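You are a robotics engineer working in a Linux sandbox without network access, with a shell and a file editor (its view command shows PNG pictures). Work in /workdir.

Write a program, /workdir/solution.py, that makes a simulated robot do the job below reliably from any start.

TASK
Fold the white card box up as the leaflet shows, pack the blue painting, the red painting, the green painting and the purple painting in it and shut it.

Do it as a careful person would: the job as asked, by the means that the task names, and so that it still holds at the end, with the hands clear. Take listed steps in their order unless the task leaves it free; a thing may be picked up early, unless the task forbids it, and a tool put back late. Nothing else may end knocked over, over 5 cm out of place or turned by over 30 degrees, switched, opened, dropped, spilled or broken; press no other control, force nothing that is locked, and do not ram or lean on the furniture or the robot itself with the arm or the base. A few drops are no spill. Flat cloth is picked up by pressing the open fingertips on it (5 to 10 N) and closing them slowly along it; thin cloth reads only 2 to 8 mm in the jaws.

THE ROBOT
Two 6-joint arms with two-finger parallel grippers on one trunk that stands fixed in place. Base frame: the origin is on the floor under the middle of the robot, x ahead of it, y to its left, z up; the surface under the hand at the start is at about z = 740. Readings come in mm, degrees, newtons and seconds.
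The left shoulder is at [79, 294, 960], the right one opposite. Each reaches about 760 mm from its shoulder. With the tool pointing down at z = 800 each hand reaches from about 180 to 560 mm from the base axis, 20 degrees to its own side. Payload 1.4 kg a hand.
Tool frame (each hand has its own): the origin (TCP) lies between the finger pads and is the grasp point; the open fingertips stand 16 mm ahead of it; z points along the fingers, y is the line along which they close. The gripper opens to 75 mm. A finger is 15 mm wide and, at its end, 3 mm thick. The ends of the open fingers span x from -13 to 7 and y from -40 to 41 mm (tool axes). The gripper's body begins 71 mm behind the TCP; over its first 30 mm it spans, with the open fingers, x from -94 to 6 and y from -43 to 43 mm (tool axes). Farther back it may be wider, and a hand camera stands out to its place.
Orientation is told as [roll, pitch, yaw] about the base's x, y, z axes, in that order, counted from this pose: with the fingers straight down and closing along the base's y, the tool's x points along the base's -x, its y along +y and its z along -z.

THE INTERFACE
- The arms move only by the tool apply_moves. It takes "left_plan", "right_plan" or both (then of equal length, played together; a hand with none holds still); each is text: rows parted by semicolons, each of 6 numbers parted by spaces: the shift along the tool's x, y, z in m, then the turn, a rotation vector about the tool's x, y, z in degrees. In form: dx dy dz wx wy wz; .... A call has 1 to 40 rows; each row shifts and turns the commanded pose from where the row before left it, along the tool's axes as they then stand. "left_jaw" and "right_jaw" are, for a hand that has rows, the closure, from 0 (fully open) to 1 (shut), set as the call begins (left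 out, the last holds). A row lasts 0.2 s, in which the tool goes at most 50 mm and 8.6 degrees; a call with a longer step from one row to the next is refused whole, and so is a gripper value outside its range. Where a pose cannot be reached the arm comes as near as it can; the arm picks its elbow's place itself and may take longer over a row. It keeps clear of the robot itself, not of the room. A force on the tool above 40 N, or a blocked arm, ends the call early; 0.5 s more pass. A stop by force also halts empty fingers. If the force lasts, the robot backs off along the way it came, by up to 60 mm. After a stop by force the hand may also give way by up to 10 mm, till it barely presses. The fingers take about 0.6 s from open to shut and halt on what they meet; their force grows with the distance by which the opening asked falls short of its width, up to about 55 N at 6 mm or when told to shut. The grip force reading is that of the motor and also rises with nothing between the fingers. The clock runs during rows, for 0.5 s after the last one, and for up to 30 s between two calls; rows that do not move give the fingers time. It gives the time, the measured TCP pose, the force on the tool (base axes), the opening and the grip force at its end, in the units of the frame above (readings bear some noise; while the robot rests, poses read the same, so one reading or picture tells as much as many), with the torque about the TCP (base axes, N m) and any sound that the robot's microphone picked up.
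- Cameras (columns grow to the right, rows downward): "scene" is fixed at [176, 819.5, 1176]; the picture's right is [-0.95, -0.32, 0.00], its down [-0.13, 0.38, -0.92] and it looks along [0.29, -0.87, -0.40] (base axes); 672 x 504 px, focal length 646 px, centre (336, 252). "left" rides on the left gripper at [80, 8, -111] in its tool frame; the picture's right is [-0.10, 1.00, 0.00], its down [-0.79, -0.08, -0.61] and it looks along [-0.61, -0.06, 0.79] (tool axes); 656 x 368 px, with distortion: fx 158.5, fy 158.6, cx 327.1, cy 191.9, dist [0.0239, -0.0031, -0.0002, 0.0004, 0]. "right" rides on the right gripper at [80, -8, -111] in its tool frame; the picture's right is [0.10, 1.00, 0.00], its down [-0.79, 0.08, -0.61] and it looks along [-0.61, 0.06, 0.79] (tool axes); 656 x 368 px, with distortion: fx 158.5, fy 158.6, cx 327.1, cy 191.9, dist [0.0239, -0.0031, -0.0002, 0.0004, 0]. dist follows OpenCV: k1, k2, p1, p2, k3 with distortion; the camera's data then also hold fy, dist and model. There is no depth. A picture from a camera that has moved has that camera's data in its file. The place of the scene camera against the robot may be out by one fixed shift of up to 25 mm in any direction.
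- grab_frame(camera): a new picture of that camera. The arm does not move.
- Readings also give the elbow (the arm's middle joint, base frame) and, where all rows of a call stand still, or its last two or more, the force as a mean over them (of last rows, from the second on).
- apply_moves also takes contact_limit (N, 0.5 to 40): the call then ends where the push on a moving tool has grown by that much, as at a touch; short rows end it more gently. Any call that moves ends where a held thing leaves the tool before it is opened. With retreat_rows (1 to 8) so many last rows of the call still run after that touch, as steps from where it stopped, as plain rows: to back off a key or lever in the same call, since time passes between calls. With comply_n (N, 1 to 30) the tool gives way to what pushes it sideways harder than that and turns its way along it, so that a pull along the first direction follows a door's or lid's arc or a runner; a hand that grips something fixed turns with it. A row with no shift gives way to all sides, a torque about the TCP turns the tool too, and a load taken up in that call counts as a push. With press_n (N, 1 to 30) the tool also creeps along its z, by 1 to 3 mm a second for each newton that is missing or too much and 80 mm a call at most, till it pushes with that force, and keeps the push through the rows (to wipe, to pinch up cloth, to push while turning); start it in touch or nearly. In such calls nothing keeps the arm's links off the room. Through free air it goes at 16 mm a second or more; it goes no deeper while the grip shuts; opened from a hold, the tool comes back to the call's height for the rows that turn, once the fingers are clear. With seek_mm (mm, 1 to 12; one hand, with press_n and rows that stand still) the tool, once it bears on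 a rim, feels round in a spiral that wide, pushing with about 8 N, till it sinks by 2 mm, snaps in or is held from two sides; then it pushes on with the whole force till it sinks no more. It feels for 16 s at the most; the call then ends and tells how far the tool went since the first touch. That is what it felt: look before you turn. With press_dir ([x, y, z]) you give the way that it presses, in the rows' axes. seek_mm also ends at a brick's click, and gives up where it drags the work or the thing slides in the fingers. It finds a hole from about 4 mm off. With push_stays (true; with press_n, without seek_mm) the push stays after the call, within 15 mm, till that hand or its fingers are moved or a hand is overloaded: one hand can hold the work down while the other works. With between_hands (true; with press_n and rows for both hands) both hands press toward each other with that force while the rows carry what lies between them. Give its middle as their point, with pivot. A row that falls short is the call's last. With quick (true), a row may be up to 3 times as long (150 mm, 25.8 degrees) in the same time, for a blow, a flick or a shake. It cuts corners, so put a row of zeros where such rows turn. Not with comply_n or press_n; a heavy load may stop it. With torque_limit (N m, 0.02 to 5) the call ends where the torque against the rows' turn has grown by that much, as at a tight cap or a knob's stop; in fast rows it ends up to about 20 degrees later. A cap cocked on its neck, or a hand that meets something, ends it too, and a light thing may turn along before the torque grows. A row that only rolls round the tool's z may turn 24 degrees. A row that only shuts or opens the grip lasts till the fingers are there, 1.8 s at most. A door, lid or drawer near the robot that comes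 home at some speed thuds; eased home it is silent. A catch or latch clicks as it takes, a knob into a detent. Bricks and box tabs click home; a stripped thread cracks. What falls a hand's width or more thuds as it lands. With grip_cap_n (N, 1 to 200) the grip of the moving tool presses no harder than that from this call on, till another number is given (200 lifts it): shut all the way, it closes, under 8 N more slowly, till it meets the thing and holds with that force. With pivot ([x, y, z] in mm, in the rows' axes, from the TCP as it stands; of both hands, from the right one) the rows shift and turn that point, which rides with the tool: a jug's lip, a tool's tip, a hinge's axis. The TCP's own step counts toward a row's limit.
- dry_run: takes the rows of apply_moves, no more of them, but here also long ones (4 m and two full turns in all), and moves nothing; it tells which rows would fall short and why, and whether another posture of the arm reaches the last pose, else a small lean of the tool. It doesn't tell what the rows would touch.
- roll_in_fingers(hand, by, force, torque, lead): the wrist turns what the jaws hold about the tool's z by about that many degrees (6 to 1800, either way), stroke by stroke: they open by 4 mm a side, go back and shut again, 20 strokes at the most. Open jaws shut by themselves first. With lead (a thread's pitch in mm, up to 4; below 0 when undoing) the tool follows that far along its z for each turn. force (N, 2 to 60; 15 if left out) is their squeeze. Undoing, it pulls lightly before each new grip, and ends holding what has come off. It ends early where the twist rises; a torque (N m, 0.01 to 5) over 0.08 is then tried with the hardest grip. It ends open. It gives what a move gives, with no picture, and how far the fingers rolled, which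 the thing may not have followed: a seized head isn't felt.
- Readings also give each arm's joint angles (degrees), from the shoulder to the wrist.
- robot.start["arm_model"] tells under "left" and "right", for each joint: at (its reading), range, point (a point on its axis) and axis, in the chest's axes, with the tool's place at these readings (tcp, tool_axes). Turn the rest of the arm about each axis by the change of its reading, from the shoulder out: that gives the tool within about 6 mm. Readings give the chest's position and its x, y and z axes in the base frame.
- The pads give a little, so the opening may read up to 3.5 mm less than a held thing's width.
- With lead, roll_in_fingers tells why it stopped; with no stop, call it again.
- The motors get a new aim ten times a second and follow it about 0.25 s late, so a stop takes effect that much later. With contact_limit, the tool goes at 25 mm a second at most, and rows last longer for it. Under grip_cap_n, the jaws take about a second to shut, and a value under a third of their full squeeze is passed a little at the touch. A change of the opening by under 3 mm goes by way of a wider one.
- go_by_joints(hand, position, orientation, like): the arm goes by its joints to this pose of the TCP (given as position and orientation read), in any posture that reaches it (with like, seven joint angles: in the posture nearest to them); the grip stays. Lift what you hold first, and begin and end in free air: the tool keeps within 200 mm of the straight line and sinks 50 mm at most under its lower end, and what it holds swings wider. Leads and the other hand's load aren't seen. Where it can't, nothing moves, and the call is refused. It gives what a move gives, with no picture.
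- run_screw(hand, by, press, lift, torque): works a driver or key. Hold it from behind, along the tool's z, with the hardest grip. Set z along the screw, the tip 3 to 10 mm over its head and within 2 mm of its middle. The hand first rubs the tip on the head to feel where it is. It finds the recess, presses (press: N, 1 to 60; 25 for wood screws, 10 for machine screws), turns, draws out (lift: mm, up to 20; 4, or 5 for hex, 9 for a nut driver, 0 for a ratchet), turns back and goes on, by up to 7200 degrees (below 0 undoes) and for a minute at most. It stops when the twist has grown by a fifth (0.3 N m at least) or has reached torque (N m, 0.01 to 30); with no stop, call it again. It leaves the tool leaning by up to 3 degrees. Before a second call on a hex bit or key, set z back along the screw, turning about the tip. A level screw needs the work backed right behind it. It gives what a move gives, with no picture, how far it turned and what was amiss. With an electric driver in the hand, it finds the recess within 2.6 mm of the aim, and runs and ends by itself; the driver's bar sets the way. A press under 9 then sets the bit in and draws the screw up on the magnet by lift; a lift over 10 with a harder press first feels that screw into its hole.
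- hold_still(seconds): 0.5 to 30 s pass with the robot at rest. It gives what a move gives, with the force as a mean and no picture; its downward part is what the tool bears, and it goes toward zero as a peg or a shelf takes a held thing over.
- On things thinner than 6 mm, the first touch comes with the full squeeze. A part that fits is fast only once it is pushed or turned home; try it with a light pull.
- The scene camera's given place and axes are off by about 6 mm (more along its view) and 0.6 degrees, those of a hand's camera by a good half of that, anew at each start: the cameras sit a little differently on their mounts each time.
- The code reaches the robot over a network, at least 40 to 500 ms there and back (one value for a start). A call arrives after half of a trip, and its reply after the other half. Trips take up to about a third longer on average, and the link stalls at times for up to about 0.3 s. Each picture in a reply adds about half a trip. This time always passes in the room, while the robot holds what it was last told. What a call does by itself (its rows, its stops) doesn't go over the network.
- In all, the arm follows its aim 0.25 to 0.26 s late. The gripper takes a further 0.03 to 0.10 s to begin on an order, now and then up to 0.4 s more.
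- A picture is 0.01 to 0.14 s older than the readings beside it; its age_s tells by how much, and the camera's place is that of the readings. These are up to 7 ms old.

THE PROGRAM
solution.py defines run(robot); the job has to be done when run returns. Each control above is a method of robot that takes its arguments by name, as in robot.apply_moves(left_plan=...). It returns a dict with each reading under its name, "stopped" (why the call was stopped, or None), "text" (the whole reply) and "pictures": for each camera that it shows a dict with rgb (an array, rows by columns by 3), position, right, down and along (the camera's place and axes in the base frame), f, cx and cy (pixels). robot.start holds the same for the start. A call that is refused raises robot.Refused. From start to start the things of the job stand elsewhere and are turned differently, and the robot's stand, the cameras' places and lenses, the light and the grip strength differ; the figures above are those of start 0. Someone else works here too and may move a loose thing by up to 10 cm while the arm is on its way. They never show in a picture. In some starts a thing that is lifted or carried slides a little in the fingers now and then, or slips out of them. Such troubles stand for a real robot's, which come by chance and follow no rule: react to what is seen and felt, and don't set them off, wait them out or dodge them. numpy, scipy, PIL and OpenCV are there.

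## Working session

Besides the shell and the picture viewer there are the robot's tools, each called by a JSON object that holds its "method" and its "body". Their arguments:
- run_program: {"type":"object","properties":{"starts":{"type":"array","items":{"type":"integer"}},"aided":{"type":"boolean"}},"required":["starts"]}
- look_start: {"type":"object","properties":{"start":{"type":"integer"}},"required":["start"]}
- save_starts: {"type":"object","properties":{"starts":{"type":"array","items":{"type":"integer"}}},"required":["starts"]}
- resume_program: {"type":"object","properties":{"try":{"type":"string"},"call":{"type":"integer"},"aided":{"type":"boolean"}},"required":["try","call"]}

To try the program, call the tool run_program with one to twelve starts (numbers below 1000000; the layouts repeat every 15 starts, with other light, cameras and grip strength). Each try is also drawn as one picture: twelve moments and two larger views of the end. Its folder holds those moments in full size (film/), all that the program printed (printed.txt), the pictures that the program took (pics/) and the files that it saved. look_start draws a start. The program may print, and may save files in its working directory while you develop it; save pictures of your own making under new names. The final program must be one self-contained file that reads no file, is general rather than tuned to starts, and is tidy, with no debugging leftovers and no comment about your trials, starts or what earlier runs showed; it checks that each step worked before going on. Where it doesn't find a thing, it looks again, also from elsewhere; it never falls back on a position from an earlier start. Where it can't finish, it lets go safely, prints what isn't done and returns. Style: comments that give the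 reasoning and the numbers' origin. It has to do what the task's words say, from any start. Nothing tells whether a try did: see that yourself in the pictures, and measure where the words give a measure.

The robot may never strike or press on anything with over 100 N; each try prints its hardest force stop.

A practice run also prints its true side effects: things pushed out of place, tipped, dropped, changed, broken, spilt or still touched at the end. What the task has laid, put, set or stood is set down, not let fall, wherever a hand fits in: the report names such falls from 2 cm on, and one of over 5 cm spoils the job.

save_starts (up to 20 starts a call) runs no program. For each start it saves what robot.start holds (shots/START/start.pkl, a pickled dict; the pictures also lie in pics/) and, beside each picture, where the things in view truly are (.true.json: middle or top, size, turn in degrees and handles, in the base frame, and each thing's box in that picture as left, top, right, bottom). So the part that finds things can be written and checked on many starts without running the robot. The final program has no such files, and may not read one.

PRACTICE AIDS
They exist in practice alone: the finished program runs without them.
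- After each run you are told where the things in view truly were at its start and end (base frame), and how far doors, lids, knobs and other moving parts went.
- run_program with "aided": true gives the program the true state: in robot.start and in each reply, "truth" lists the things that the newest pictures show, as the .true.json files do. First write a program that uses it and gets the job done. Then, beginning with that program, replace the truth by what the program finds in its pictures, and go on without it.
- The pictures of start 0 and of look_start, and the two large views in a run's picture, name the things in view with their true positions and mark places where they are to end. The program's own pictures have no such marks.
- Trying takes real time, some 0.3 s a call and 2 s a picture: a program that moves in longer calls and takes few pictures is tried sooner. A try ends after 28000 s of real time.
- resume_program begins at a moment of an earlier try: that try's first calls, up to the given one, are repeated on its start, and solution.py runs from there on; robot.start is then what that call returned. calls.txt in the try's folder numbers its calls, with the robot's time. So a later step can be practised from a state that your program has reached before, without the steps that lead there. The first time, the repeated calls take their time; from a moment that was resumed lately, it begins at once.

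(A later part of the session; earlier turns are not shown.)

View /tmp/b.png

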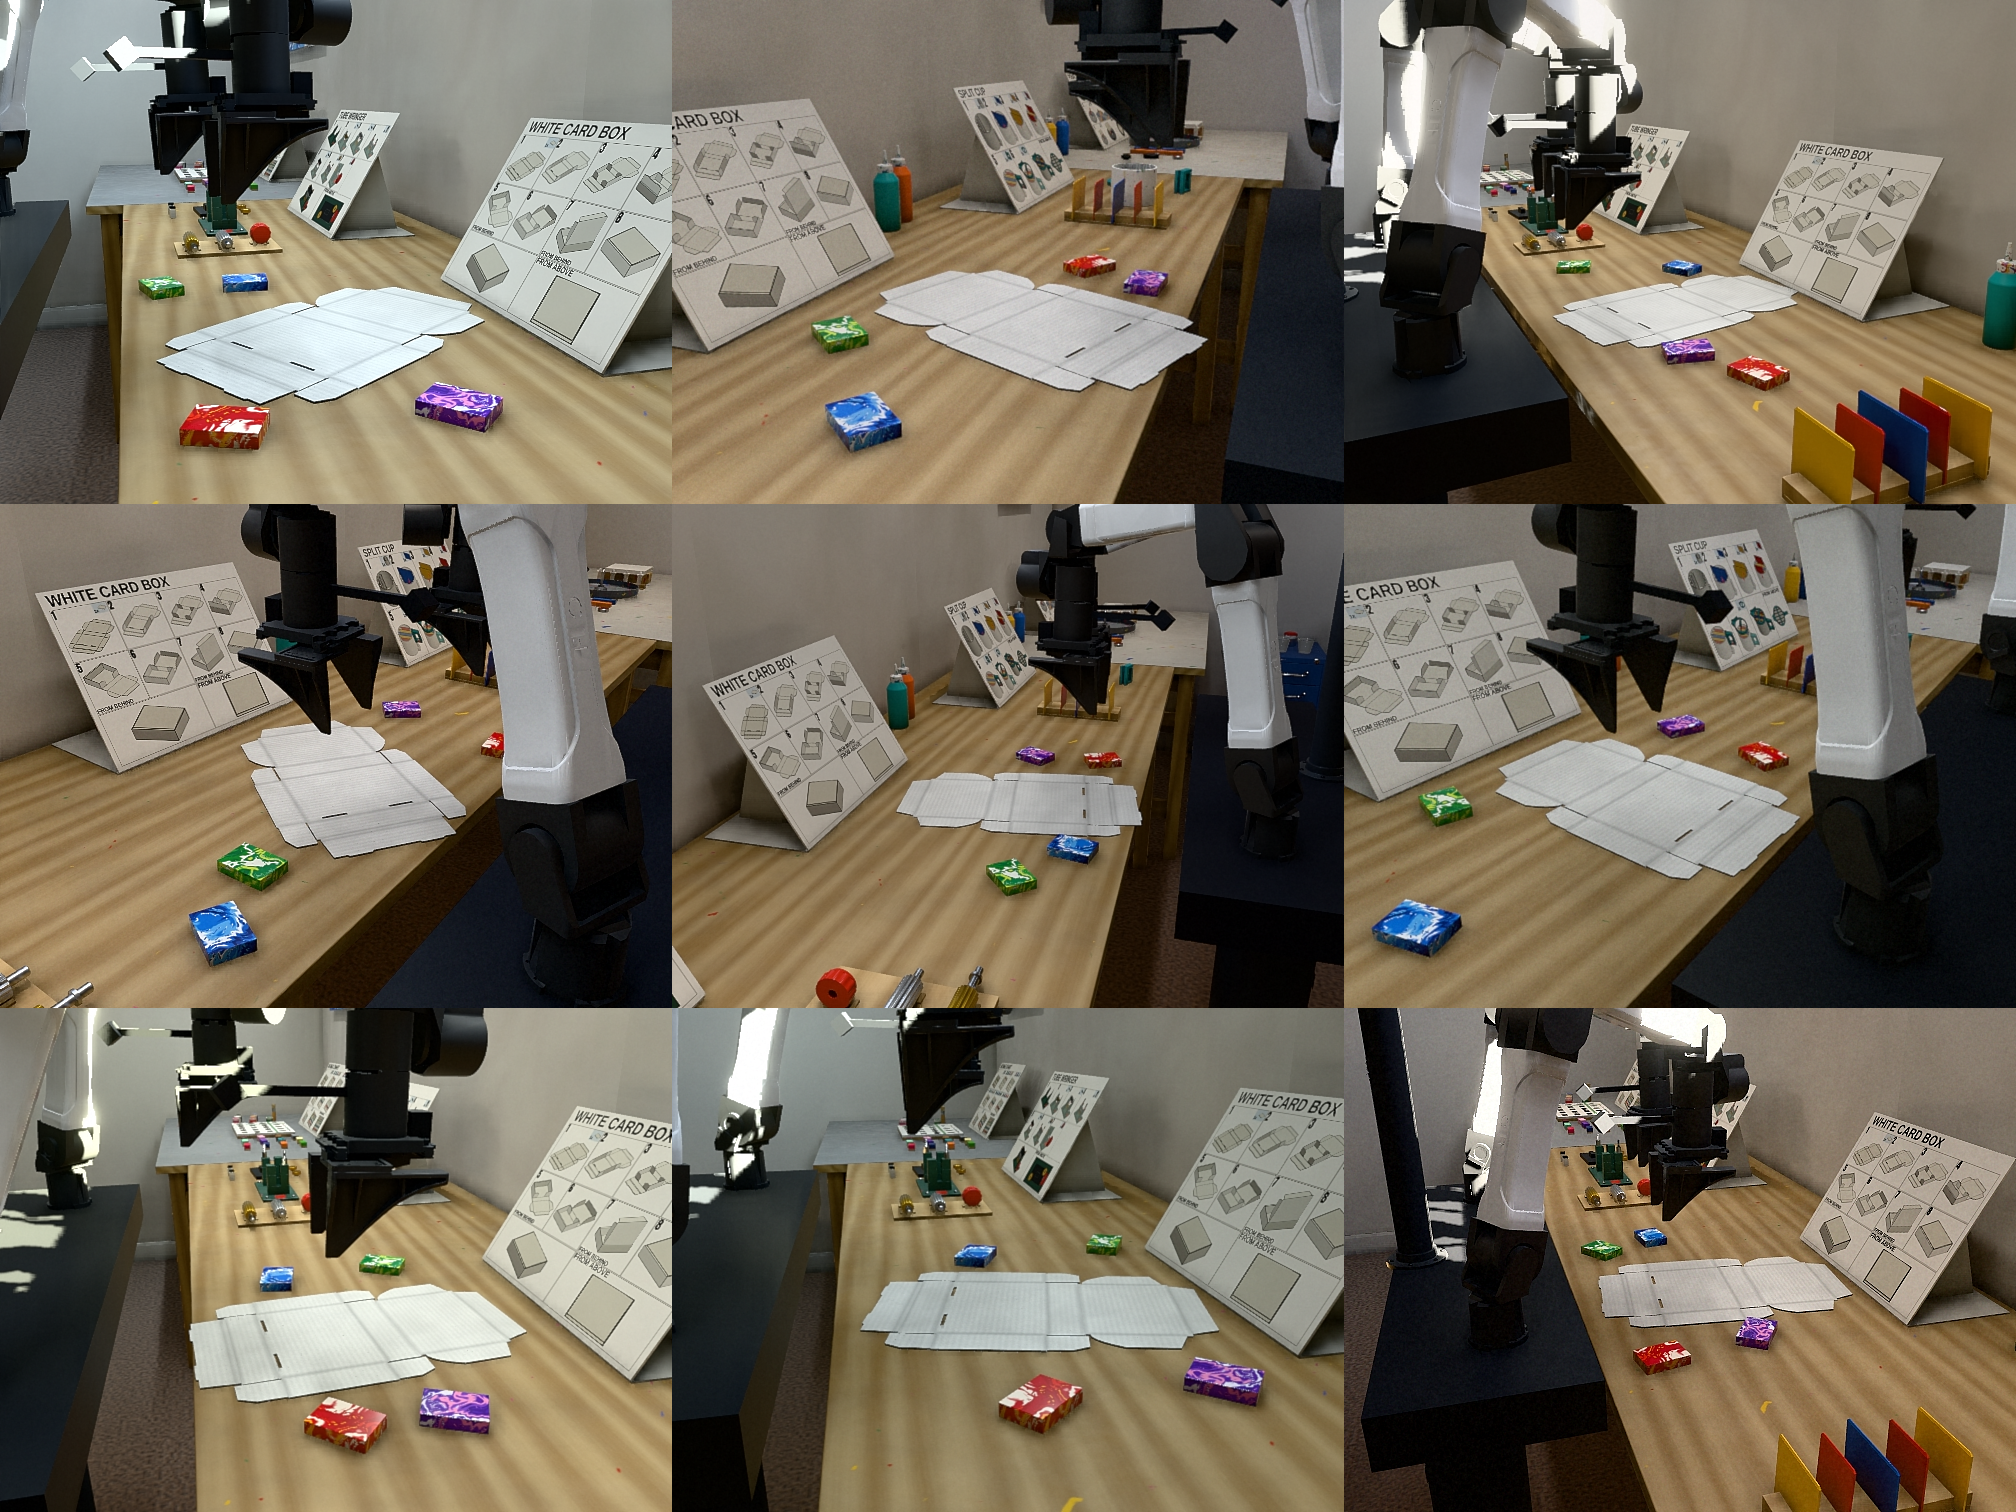

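```bash
cd /workdir; cat > /tmp/g.py <<'E'
import json,pickle,numpy as np,collections
acc=collections.defaultdict(lambda:collections.defaultdict(list))
for i in range(15):
    T={}
    for c in ['scene','left','right']:
        for t in json.load(open(f'shots/{i}/pics/000_{c}.true.json'))['things']: T[t['name']]=t
    b=T['white card box']; y=np.radians(b['yaw'])
    R=np.array([[np.cos(y),-np.sin(y),0],[np.sin(y),np.cos(y),0],[0,0,1]])
    c=np.array(b['centre']); c[2]=740
    for n,t in T.items():
        if 'box' in n and n!='white card box':
            for k in ['centre','pivot','top']:
                if k in t: acc[n][k].append(R.T@(np.array(t[k])-c))
            if 'axis' in t: acc[n]['axis'].append(R.T@np.array(t['axis']))
            for j,h in enumerate(t.get('handles',[])): acc[n][f'h{j}'].append(R.T@(np.array(h)-c))
            if 'shut_open' in t: acc[n]['so'].append(t['shut_open'])
        elif 'box' not in n and 'painting' not in n: print(i,n)
for n,d in acc.items():
    print(n,{k:np.round(np.mean(v,0),1).tolist() for k,v in d.items()},len(list(d.values())[0]))
E
python3 /tmp/g.py
```

```text
1 yellow divider
1 red divider
1 blue divider
1 divider rack
4 yellow divider
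4 red divider
4 blue divider
4 divider rack
11 yellow divider
11 red divider
11 blue divider
white card box inside {'top': [-0.2, 1.6, 3.0]} 15
white card box left front ear {'centre': [-113.1, -92.7, 1.0], 'pivot': [-114.0, -65.5, 1.0], 'axis': [-1.0, 0.0, 0.0], 'h0': [-104.2, -113.7, 1.0], 'so': [90.0, 0.0]} 14
white card box right side {'centre': [113.0, -0.1, 1.0], 'pivot': [91.5, -0.2, 1.0], 'axis': [-0.0, -1.0, 0.0], 'so': [90.0, 0.0]} 12
white card box right front ear {'centre': [112.6, -93.1, 1.0], 'pivot': [113.6, -65.8, 1.0], 'axis': [-1.0, 0.0, 0.0], 'h0': [108.3, -114.0, 1.0], 'so': [90.0, 0.0]} 12
white card box left side {'centre': [-113.2, 0.1, 1.0], 'pivot': [-91.5, 0.1, 1.0], 'axis': [0.0, 1.0, 0.0], 'so': [90.0, 0.0]} 13
white card box inner wall {'centre': [-0.3, -140.1, 1.0], 'pivot': [-0.4, -118.7, 1.0], 'axis': [-1.0, 0.0, 0.0], 'h0': [-0.3, -153.2, 1.0], 'so': [90.0, 0.0]} 14
white card box wall top {'centre': [-0.3, -115.7, 1.0], 'pivot': [-0.3, -112.1, 1.0], 'axis': [-1.0, 0.0, 0.0], 'so': [90.0, 0.0]} 14
white card box right back ear {'centre': [113.2, 89.8, 1.0], 'pivot': [113.8, 65.7, 1.0], 'axis': [1.0, -0.0, 0.0], 'h0': [108.9, 108.1, 1.0], 'so': [90.0, 0.0]} 11
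white card box front wall {'centre': [-0.1, -90.8, 1.0], 'pivot': [-0.2, -69.1, 1.0], 'axis': [-1.0, 0.0, 0.0], 'so': [90.0, 0.0]} 14
white card box back wall {'centre': [0.1, 90.7, 1.0], 'pivot': [0.1, 69.2, 1.0], 'axis': [1.0, -0.0, 0.0], 'so': [90.0, 0.0]} 13
white card box right lid wing {'centre': [103.9, 178.6, 1.0], 'pivot': [87.9, 175.7, 1.0], 'axis': [-0.0, -1.0, 0.0], 'h0': [114.5, 188.1, 1.0], 'so': [90.0, 0.0]} 5
white card box left back ear {'centre': [-113.0, 90.4, 1.0], 'pivot': [-113.6, 65.8, 1.0], 'axis': [1.0, -0.0, 0.0], 'h0': [-104.1, 108.2, 1.0], 'so': [90.0, 0.0]} 9
white card box lid flap {'centre': [1.5, 257.1, 1.0], 'pivot': [2.3, 240.0, 1.0], 'axis': [1.0, -0.0, 0.0], 'h0': [2.4, 266.3, 1.0], 'so': [90.0, 0.0]} 1
white card box left lid wing {'centre': [-101.7, 179.3, 1.0], 'pivot': [-85.7, 176.6, 1.0], 'axis': [0.0, 1.0, 0.0], 'h0': [-112.7, 189.0, 1.0], 'so': [90.0, 0.0]} 2
white card box lid {'centre': [1.5, 176.2, 1.0], 'pivot': [0.7, 112.3, 1.0], 'axis': [1.0, -0.0, 0.0], 'so': [90.0, 0.0]} 1
```

{"method": "look_start", "body": {"start": 5}}

```text
time_s: 0.0
left_position: [328.7, 219.6, 952.9]
left_orientation: [0.2, -0.2, -0.1]
left_wrist_force: [0.6, -0.6, 0.0]
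left_torque: [0.03, 0.01, 0.01]
left_gripper_width: 75.0
left_finger_force: 0.1
left_joint angles: [14.6, 11.2, 0.0, 98.4, 70.3, 90.3, 14.5]
left_elbow: [128.9, 281.9, 1219.1]
right_position: [264.8, -63.0, 1003.4]
right_orientation: [0.6, -0.1, 0.1]
right_wrist_force: [0.3, 0.1, 0.2]
right_torque: [-0.02, 0.0, 0.02]
right_gripper_width: 75.0
right_finger_force: 0.0
right_joint angles: [43.4, 15.6, 0.0, 81.4, 82.5, 89.6, 43.3]
right_elbow: [125.9, -237.1, 1214.1]
chest position: [-0.1, -0.0, 960.1]
chest axes: [[1.0, -0.0002, 0.0], [0.0002, 1.0, 0.0], [0.0, 0.0, 1.0]]
pictures: runs/002_start5/pics/000_scene.png, runs/002_start5/pics/000_right.png, runs/002_start5/pics/000_left.png
```

View /workdir/runs/002_start5/pics/000_scene.png

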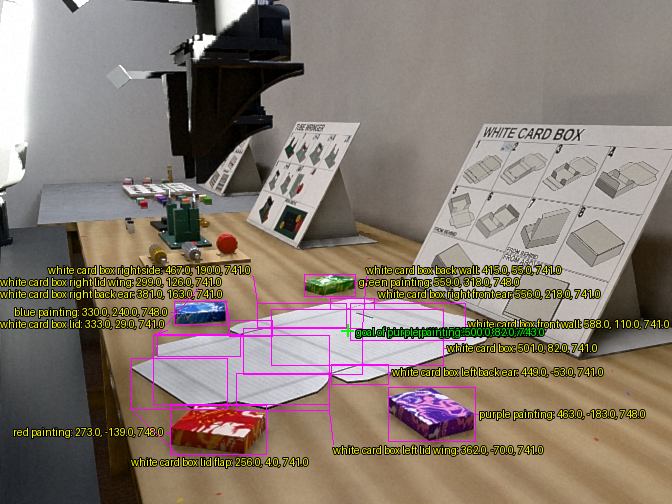

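```bash
cd /workdir; python3 -c "
from PIL import Image
W=Image.new('RGB',(656*3,368*4))
for i in range(6):
    W.paste(Image.open(f'shots/{i}/pics/000_left.png'),((i%3)*656,(i//3)*368*2))
    W.paste(Image.open(f'shots/{i}/pics/000_right.png'),((i%3)*656,(i//3)*368*2+368))
W.save('/tmp/b.png')
im=Image.open('shots/9/pics/000_scene.png'); 
im.crop((20,40,300,280)).resize((1400,1200),Image.LANCZOS).save('/tmp/a.png')
"
```

```text
(no output)
```

View /tmp/b.png

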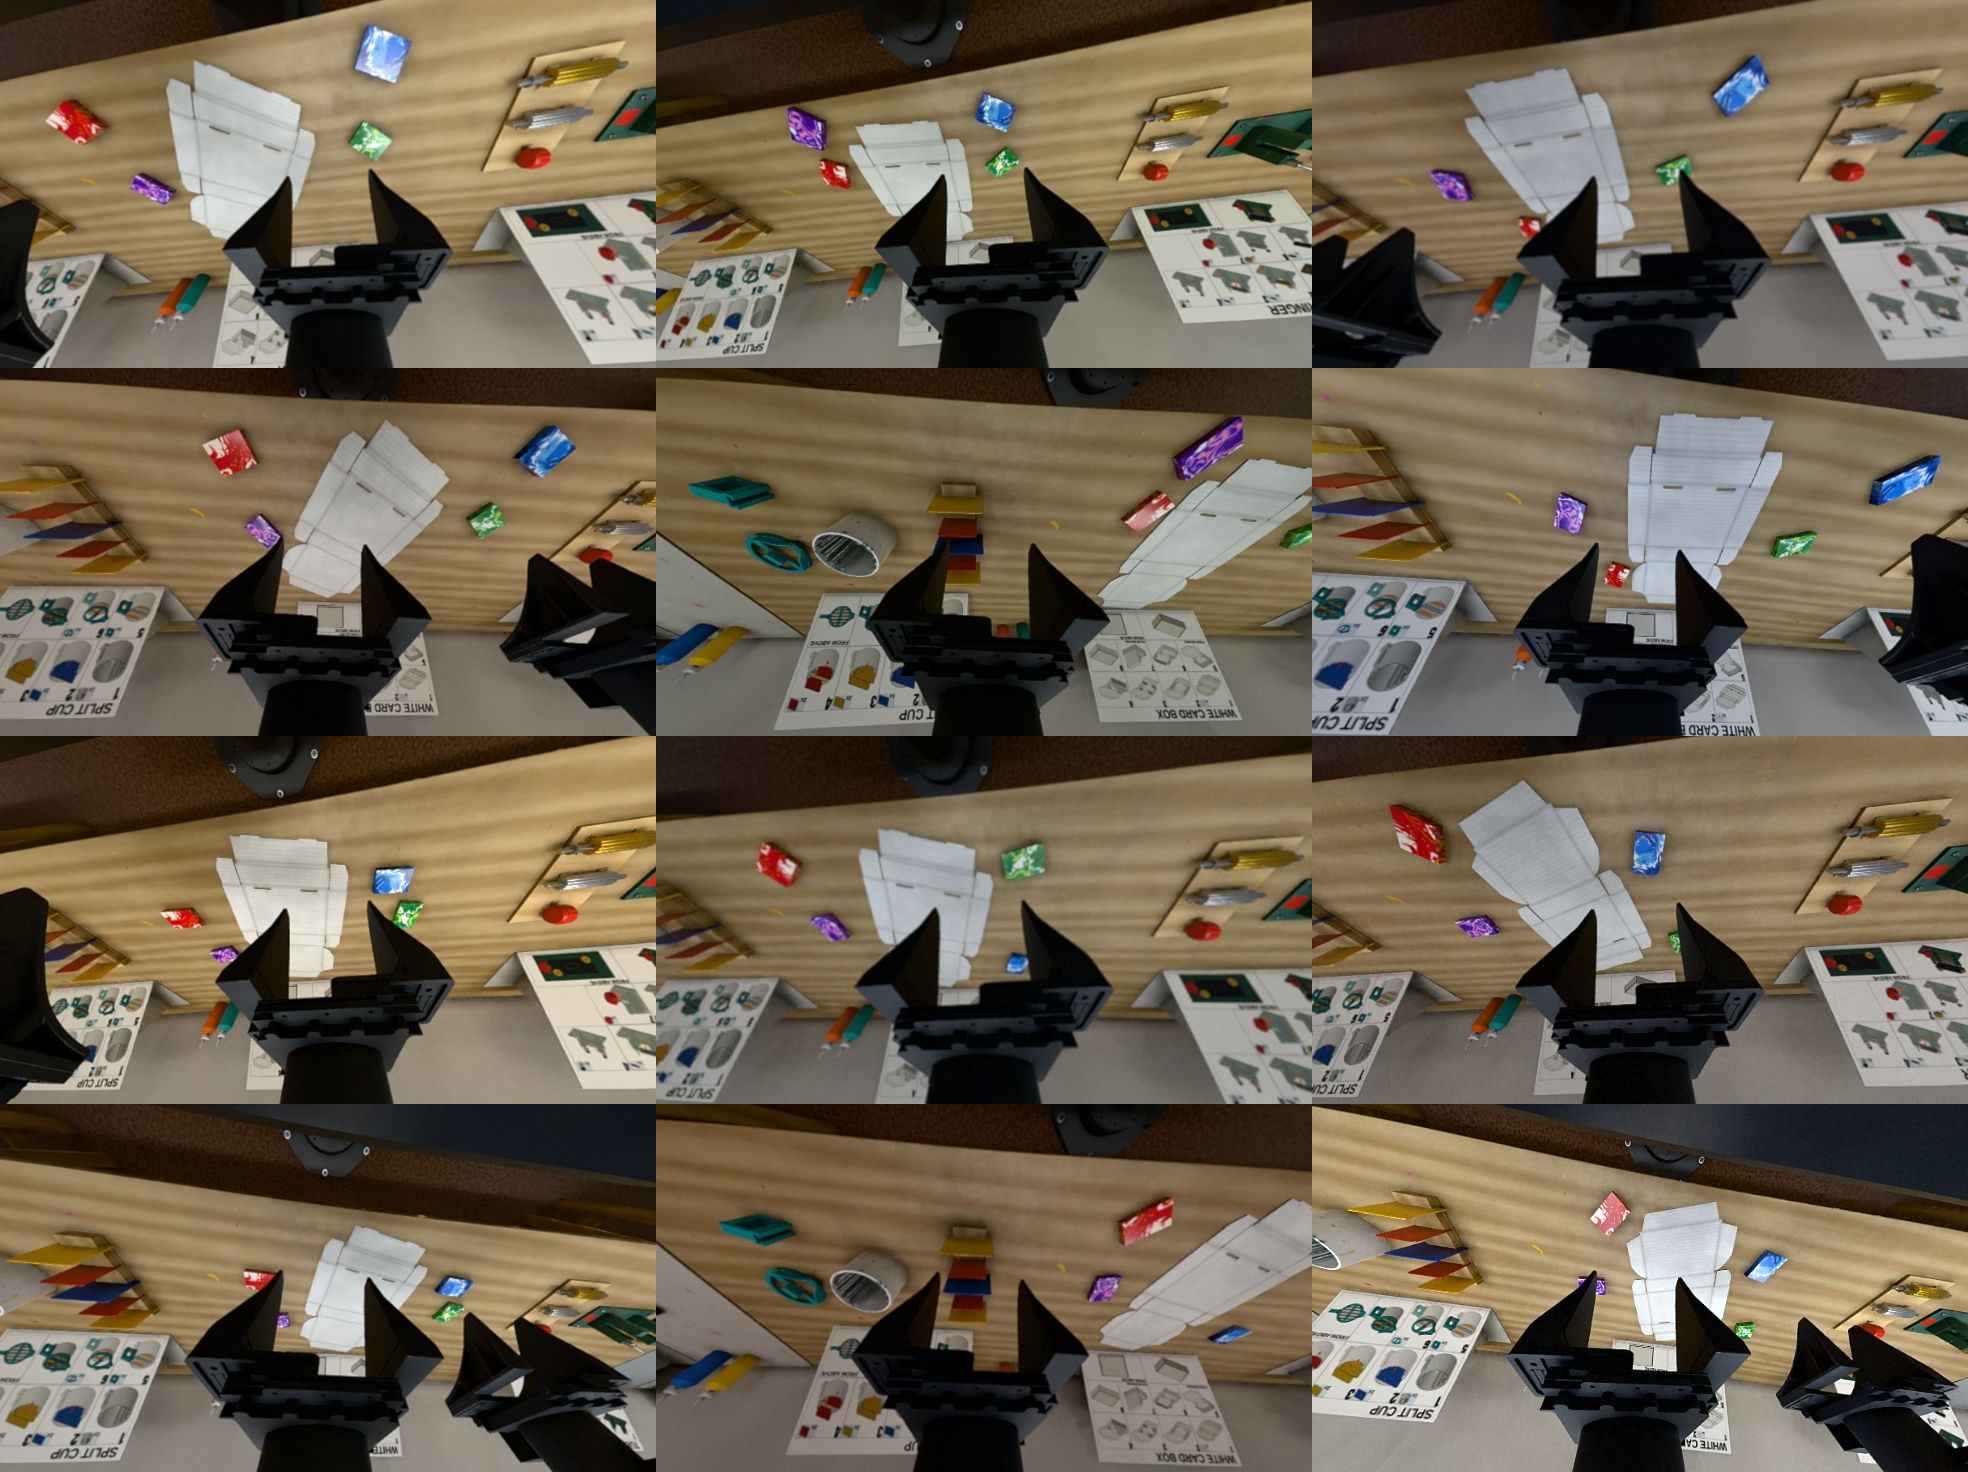

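```bash
cd /workdir; pip list 2>/dev/null | head -50; which gcc g++ cc; cat > solution.py <<'E'
import numpy as np, time, inspect
from scipy.spatial.transform import Rotation as Ro
R0=np.diag([-1.,1,-1])
def pose(r,h):
    return np.array(r[h+'_position']), Ro.from_euler('xyz',r[h+'_orientation'],degrees=True).as_matrix()@R0
def rows(p,R,p2,R2,n):
    out=[]
    w=Ro.from_matrix(R.T@R2).as_rotvec()/n
    for i in range(n):
        Ri=R@Ro.from_rotvec(w*i).as_matrix()
        d=Ri.T@((p2-p)/n)/1000
        out.append(' '.join('%.6f'%v for v in [*d,*np.degrees(w)]))
    return ';'.join(out)
def show(r):
    print(r['text']); print({k:(list(v) if k=='pictures' else None) for k,v in r.items()}); print('---')
def run(robot):
    print([m for m in dir(robot) if not m.startswith('_')])
    s=robot.start
    p,R=pose(s,'left')
    r=robot.apply_moves(left_plan='0 0 0 0 0 0'); show(r)
    r=robot.apply_moves(left_plan=rows(p,R,p+[0,0,-100],R,6)); show(r)
    r=robot.apply_moves(left_plan='0 0 0 0 0 0'); show(r)
    r=robot.apply_moves(left_plan='0 0 0 0 0 0',left_jaw=1); show(r)
    r=robot.hold_still(seconds=1); show(r)
    r=robot.dry_run(left_plan='-0.5 0 0 0 0 0'); show(r)
    r=robot.grab_frame(camera='left'); show(r)
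    print(r.get('truth'))
E
```

```text
which: no gcc in (/usr/local/sbin:/usr/local/bin:/usr/sbin:/usr/bin:/sbin:/bin)
which: no g++ in (/usr/local/sbin:/usr/local/bin:/usr/sbin:/usr/bin:/sbin:/bin)
which: no cc in (/usr/local/sbin:/usr/local/bin:/usr/sbin:/usr/bin:/sbin:/bin)
```

{"method": "run_program", "body": {"starts": [0], "aided": true}}

```text
start 0: the program ran to its end; ended at 6 s after 7 calls; force stops 0; side effects: none; picture: runs/003_start0/film.png
truly, at the start (base frame, mm): white card box middle [398.0, 3.0, 741.0], turned -119.0 degrees; blue painting middle [256.0, 295.0, 748.0], turned 66.0 degrees; white card box inside top [400.0, 2.0, 743.0], turned -119.0 degrees; red painting middle [271.0, -252.0, 748.0], turned 109.0 degrees; green painting middle [384.0, 279.0, 748.0], turned -129.0 degrees; purple painting middle [421.0, -230.0, 748.0], turned -145.0 degrees; white card box left front ear middle [373.0, 147.0, 741.0], turned to -0.0 degrees (shut 90.0, open 0.0); white card box right side middle [343.0, -96.0, 741.0], turned to 0.0 degrees (shut 90.0, open 0.0); white card box right front ear middle [262.0, -50.0, 741.0], turned to -0.0 degrees (shut 90.0, open 0.0); white card box left side middle [454.0, 101.0, 741.0], turned to 0.0 degrees (shut 90.0, open 0.0); white card box inner wall middle [276.0, 72.0, 741.0], turned to 0.0 degrees (shut 90.0, open 0.0); white card box wall top middle [298.0, 60.0, 741.0], turned to -0.0 degrees (shut 90.0, open 0.0); white card box right back ear middle [421.0, -140.0, 741.0], turned to 0.0 degrees (shut 90.0, open 0.0); white card box front wall middle [319.0, 47.0, 741.0], turned to -0.0 degrees (shut 90.0, open 0.0); white card box back wall middle [477.0, -42.0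, 741.0], turned to -0.0 degrees (shut 90.0, open 0.0); white card box right lid wing middle [504.0, -175.0, 741.0], turned to 0.0 degrees (shut 90.0, open 0.0)
truly, at the end (base frame, mm): white card box middle [398.0, 3.0, 741.0], turned -119.0 degrees; blue painting middle [256.0, 295.0, 748.0], turned 66.0 degrees; white card box inside top [400.0, 2.0, 743.0], turned -119.0 degrees; red painting middle [271.0, -252.0, 748.0], turned 109.0 degrees; green painting middle [384.0, 279.0, 748.0], turned -129.0 degrees; purple painting middle [421.0, -230.0, 748.0], turned -145.0 degrees; white card box left front ear middle [373.0, 147.0, 741.0], turned to -0.0 degrees (shut 90.0, open 0.0); white card box left side middle [454.0, 101.0, 741.0], turned to 0.0 degrees (shut 90.0, open 0.0); white card box inner wall middle [276.0, 72.0, 741.0], turned to 0.0 degrees (shut 90.0, open 0.0); white card box wall top middle [298.0, 60.0, 741.0], turned to -0.0 degrees (shut 90.0, open 0.0); white card box front wall middle [319.0, 47.0, 741.0], turned to -0.0 degrees (shut 90.0, open 0.0); white card box right side middle [343.0, -96.0, 741.0], turned to 0.0 degrees (shut 90.0, open 0.0); white card box right front ear middle [262.0, -50.0, 741.0], turned to -0.0 degrees (shut 90.0, open 0.0); white card box left back ear middle [532.0, 57.0, 741.0], turned to 0.0 degrees (shut 90.0, open 0.0); white card box right back ear middle [421.0, -140.0, 741.0], turned to 0.0 degrees (shut 90.0, open 0.0); white card box back wall middle [477.0, -42.0, 741.0], turned to -0.0 degrees (shut 90.0, open 0.0)
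truly, parts that move: white card box left front ear turns from 90 (shut) to 0 (open) degrees: -0 at the start, -0 to -0 on the way, -0 at the end; white card box right side turns from 90 (shut) to 0 (open) degrees: 0 at the start, 0 to 0 on the way, 0 at the end; white card box right front ear turns from 90 (shut) to 0 (open) degrees: -0 at the start, -0 to -0 on the way, -0 at the end; white card box left side turns from 90 (shut) to 0 (open) degrees: 0 at the start, 0 to 0 on the way, 0 at the end; white card box inner wall turns from 90 (shut) to 0 (open) degrees: 0 at the start, 0 to 0 on the way, 0 at the end; white card box wall top turns from 90 (shut) to 0 (open) degrees: -0 at the start, -0 to -0 on the way, -0 at the end; white card box right back ear turns from 90 (shut) to 0 (open) degrees: 0 at the start, 0 to 0 on the way, 0 at the end; white card box front wall turns from 90 (shut) to 0 (open) degrees: -0 at the start, -0 to -0 on the way, -0 at the end
name': 'red painting', 'centre': [271.0, -252.0, 748.0], 'size': [70.0, 50.0, 16.0], 'yaw': 109.0, 'tilt': 0, 'foot_top_z': [740.0, 756.0]}, {'name': 'green painting', 'centre': [384.0, 279.0, 748.0], 'size': [70.0, 50.0, 16.0], 'yaw': -129.0, 'tilt': 0, 'foot_top_z': [740.0, 756.0]}, {'name': 'purple painting', 'centre': [421.0, -230.0, 748.0], 'size': [70.0, 50.0, 16.0], 'yaw': -145.0, 'tilt': 0, 'foot_top_z': [740.0, 756.0]}, {'name': 'white card box left front ear', 'centre': [373.0, 147.0, 741.0], 'handles': [[350.0, 149.0, 741.0]], 'moves': 'turns', 'axis': [0.49, 0.87, 0.0], 'pivot': [397.0, 134.0, 741.0], 'now': -0.0, 'shut_open': [90.0, 0.0]}, {'name': 'white card box left side', 'centre': [454.0, 101.0, 741.0], 'moves': 'turns', 'axis': [0.87, -0.49, 0.0], 'pivot': [443.0, 83.0, 741.0], 'now': 0.0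, 'shut_open': [90.0, 0.0]}, {'name': 'white card box inner wall', 'centre': [276.0, 72.0, 741.0], 'handles': [[265.0, 78.0, 741.0]], 'moves': 'turns', 'axis': [0.49, 0.87, 0.0], 'pivot': [295.0, 61.0, 741.0], 'now': 0.0, 'shut_open': [90.0, 0.0]}, {'name': 'white card box wall top', 'centre': [298.0, 60.0, 741.0], 'moves': 'turns', 'axis': [0.49, 0.87, 0.0], 'pivot': [301.0, 58.0, 741.0], 'now': -0.0, 'shut_open': [90.0, 0.0]}, {'name': 'white card box front wall', 'centre': [319.0, 47.0, 741.0], 'moves': 'turns', 'axis': [0.49, 0.87, 0.0], 'pivot': [338.0, 37.0, 741.0], 'now': -0.0, 'shut_open': [90.0, 0.0]}, {'name': 'white card box right side', 'centre': [343.0, -96.0, 741.0], 'moves': 'turns', 'axis': [-0.87, 0.49, 0.0], 'pivot': [353.0, -77.0, 741.0], 'now': 0.0, 'shut_open': [90.0, 0.0]}, {'name': 'white card box right front ear', 'centre': [262.0, -50.0, 741.0], 'handles': [[246.0, -36.0, 741.0]], 'moves': 'turns', 'axis': [0.49, 0.87, 0.0], 'pivot': [285.0, -64.0, 741.0], 'now': -0.0, 'shut_open': [90.0, 0.0]}, {'name': 'white card box left back ear', 'centre': [532.0, 57.0, 741.0], 'handles': [[544.0, 40.0, 741.0]], 'moves': 'turns', 'axis': [-0.49, -0.87, 0.0], 'pivot': [511.0, 70.0, 741.0], 'now': 0.0, 'shut_open': [90.0, 0.0]}, {'name': 'white card box right back ear', 'centre': [421.0, -140.0, 741.0], 'handles': [[439.0, -145.0, 741.0]], 'moves': 'turns', 'axis': [-0.49, -0.87, 0.0], 'pivot': [400.0, -129.0, 741.0], 'now': 0.0, 'shut_open': [90.0, 0.0]}, {'name': 'white card box back wall', 'centre': [477.0, -42.0, 741.0], 'moves': 'turns', 'axis': [-0.49, -0.87, 0.0], 'pivot': [458.0, -31.0, 741.0], 'now': -0.0, 'shut_open': [90.0, 0.0]}]
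```

```bash
cd /workdir; ls runs/003_start0 runs/003_start0/*/; cat runs/003_start0/calls.txt; grep -v -e elbow -e chest -e '^right' runs/003_start0/printed.txt | cut -c1-420 | head -90
```

```text
runs/003_start0:
calls.txt
film
film.png
pics
printed.txt
solution.py

runs/003_start0/film/:
00_0s.png
01_0s.png
02_0s.png
03_6s.png
04_6s.png
05_6s.png
06_6s.png
07_6s.png
08_6s.png
09_6s.png
10_6s.png
11_6s.png

runs/003_start0/pics/:
000_left.json
000_left.png
000_right.json
000_right.png
000_scene.json
000_scene.png
008_left.json
008_left.png
1 0.8 s apply_moves
2 2.5 s apply_moves
3 3.3 s apply_moves
4 4.5 s apply_moves
5 6.0 s hold_still
6 6.1 s dry_run
7 6.2 s grab_frame
['Refused', 'start']
time_s: 0.8
left_position: [347.9, 191.5, 952.4]
left_orientation: [0.2, -0.6, 0.1]
left_wrist_force: [0.6, 0.3, 0.7]
left_mean force: [-0.02, 0.12, -0.06]
left_torque: [0.0, 0.01, -0.01]
left_gripper_width: 75.1
left_finger_force: 0.1
left_joint angles: [18.3, 16.6, 0.0, 91.7, 71.2, 90.4, 18.4]
left joints allow a turn about the tool's z of: [140.0, -100.0]
---
time_s: 2.5
left_position: [350.4, 190.2, 855.5]
left_orientation: [0.0, -1.3, 0.2]
left_wrist_force: [0.8, 0.3, 0.8]
left_torque: [-0.01, 0.0, 0.01]
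left_gripper_width: 75.1
left_finger_force: 0.1
left_joint angles: [18.4, 22.0, 0.0, 107.1, 49.6, 90.4, 18.5]
left joints allow a turn about the tool's z of: [140.0, -100.0]
---
time_s: 3.3
left_position: [350.3, 190.1, 855.5]
left_orientation: [0.0, -1.3, 0.2]
left_wrist_force: [0.2, 0.9, -0.2]
left_mean force: [-0.15, -0.01, 0.56]
left_torque: [0.0, -0.02, 0.02]
left_gripper_width: 75.1
left_finger_force: 0.1
left_joint angles: [18.4, 22.0, 0.0, 107.1, 49.7, 90.4, 18.5]
left joints allow a turn about the tool's z of: [140.0, -100.0]
---
time_s: 4.5
left_position: [350.0, 189.8, 854.9]
left_orientation: [0.1, -1.2, 0.1]
left_wrist_force: [-0.6, -0.3, 0.6]
left_mean force: [-0.7, 0.3, 0.94]
left_torque: [-0.05, 0.03, 0.0]
left_gripper_width: 0.0
left_finger_force: 37.4
left_joint angles: [18.4, 22.1, 0.0, 107.2, 49.7, 90.5, 18.6]
left joints allow a turn about the tool's z of: [140.0, -100.0]
---
time_s: 6.0
left_position: [349.9, 189.8, 854.9]
left_orientation: [0.1, -1.2, 0.1]
left_wrist_force: [0.0, 0.8, 0.4]
left_mean force: [-0.33, 0.07, 0.59]
left_torque: [0.01, 0.0, -0.01]
left_gripper_width: 0.0
left_finger_force: 37.2
left_joint angles: [18.4, 22.1, 0.0, 107.2, 49.7, 90.5, 18.6]
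---
left hand would fall short: row 1 (row 1: joint 4 at its end (1 is at the shoulder); short by 321.0 mm and 0.0 degrees; no clear posture reaches the last pose from here)
{'stopped': None, 'text': None, 'left hand would fall short': None, 'truth': None, 'pictures': []}
---
taken
{'stopped': None, 'text': None, 'taken': None, 'truth': None, 'pictures': ['left']}
---
[{'name': 'white card box', 'centre': [398.0, 3.0, 741.0], 'size': [183.0, 138.0, 3.0], 'yaw': -119.0, 'tilt': 0, 'foot_top_z': [740.0, 743.0]}, {'name': 'blue painting', 'centre': [256.0, 295.0, 748.0], 'size': [70.0, 50.0, 16.0], 'yaw': 66.0, 'tilt': 0, 'foot_top_z': [740.0, 756.0]}, {'name': 'white card box inside', 'top': [400.0, 2.0, 743.0], 'size': [156.0, 101.0], 'yaw': -119.0}, {'name': 'red painting', 'centr
```

View /workdir/runs/003_start0/film.png

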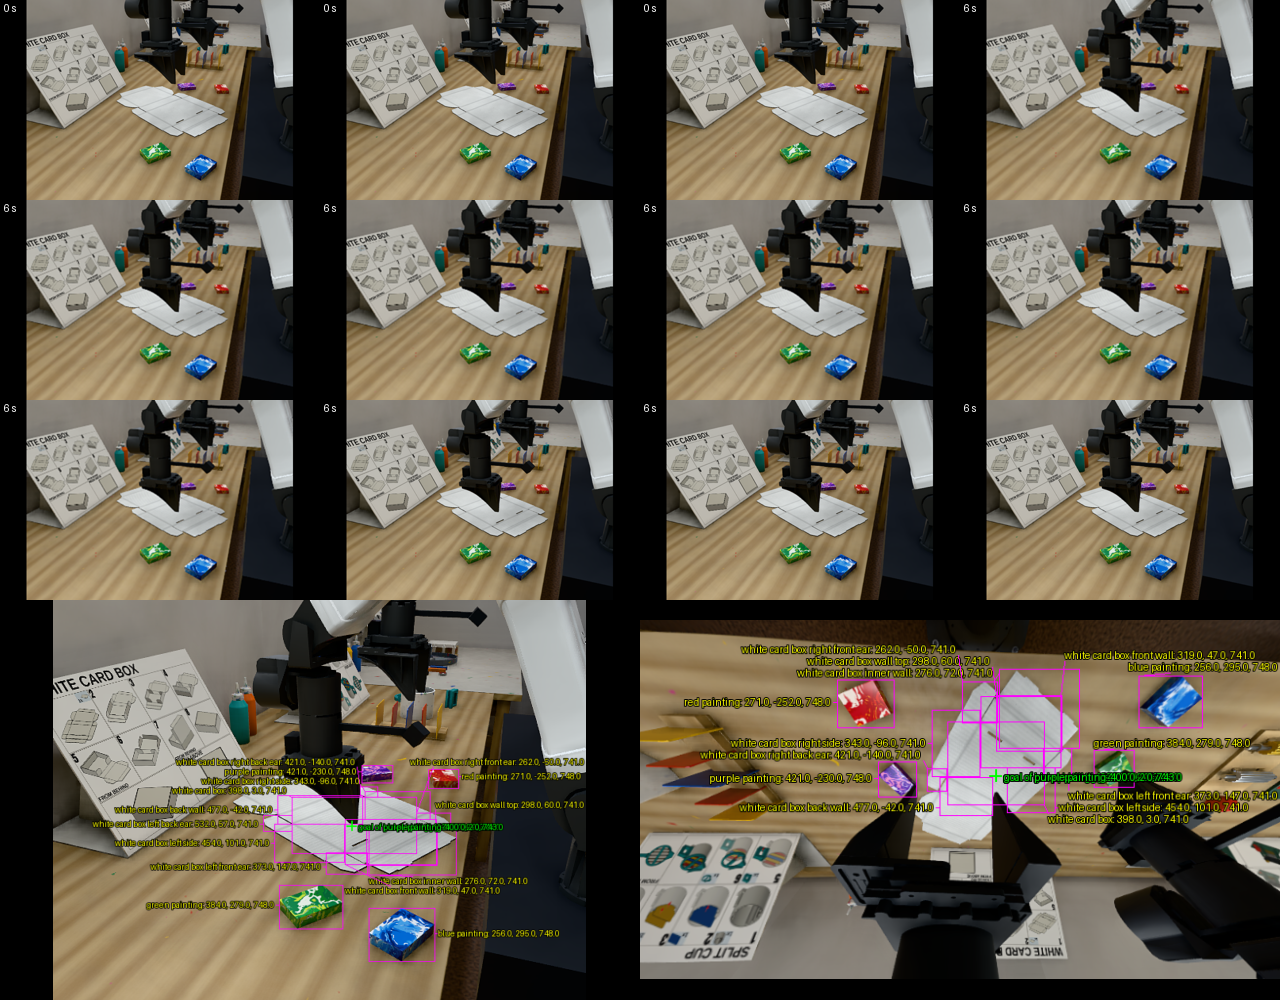

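```bash
mkdir -p /workdir/dev; cd /workdir; cat > dev/ortho.py <<'E'
import json,pickle,numpy as np,cv2
def truth(i):
    T={}
    for c in ['scene','left','right']:
        for t in json.load(open(f'/workdir/shots/{i}/pics/000_{c}.true.json'))['things']: T[t['name']]=t
    return T
def proj(p,P):
    d=P-p['position']; x=d@p['right']/(d@p['along']); y=d@p['down']/(d@p['along'])
    if 'dist' in p:
        k1,k2,p1,p2,k3=p['dist']; r=x*x+y*y; g=1+k1*r+k2*r*r+k3*r**3
        x,y=x*g+2*p1*x*y+p2*(r+2*x*x), y*g+p1*(r+2*y*y)+2*p2*x*y
    return np.stack([p['f']*x+p['cx'],p.get('fy',p['f'])*y+p['cy']],-1)
if __name__=='__main__':
    S=2
    X,Y=np.meshgrid(np.arange(-180,180,1/S),np.arange(320,-210,-1/S))
    out=[]
    for i,c in [(0,'scene'),(3,'scene'),(13,'scene'),(2,'right'),(0,'right')]:
        s=pickle.load(open(f'shots/{i}/start.pkl','rb')); b=truth(i)['white card box']; y=np.radians(b['yaw'])
        P=np.stack([b['centre'][0]+X*np.cos(y)-Y*np.sin(y),b['centre'][1]+X*np.sin(y)+Y*np.cos(y),X*0+743],-1)
        uv=proj(s['pictures'][c],P).astype(np.float32)
        out.append(cv2.remap(s['pictures'][c]['rgb'],uv[...,0],uv[...,1],cv2.INTER_CUBIC))
    cv2.imwrite('/tmp/a.png',np.hstack(out[1:4])[...,::-1])
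E
python3 dev/ortho.py
```

```text
(no output)
```

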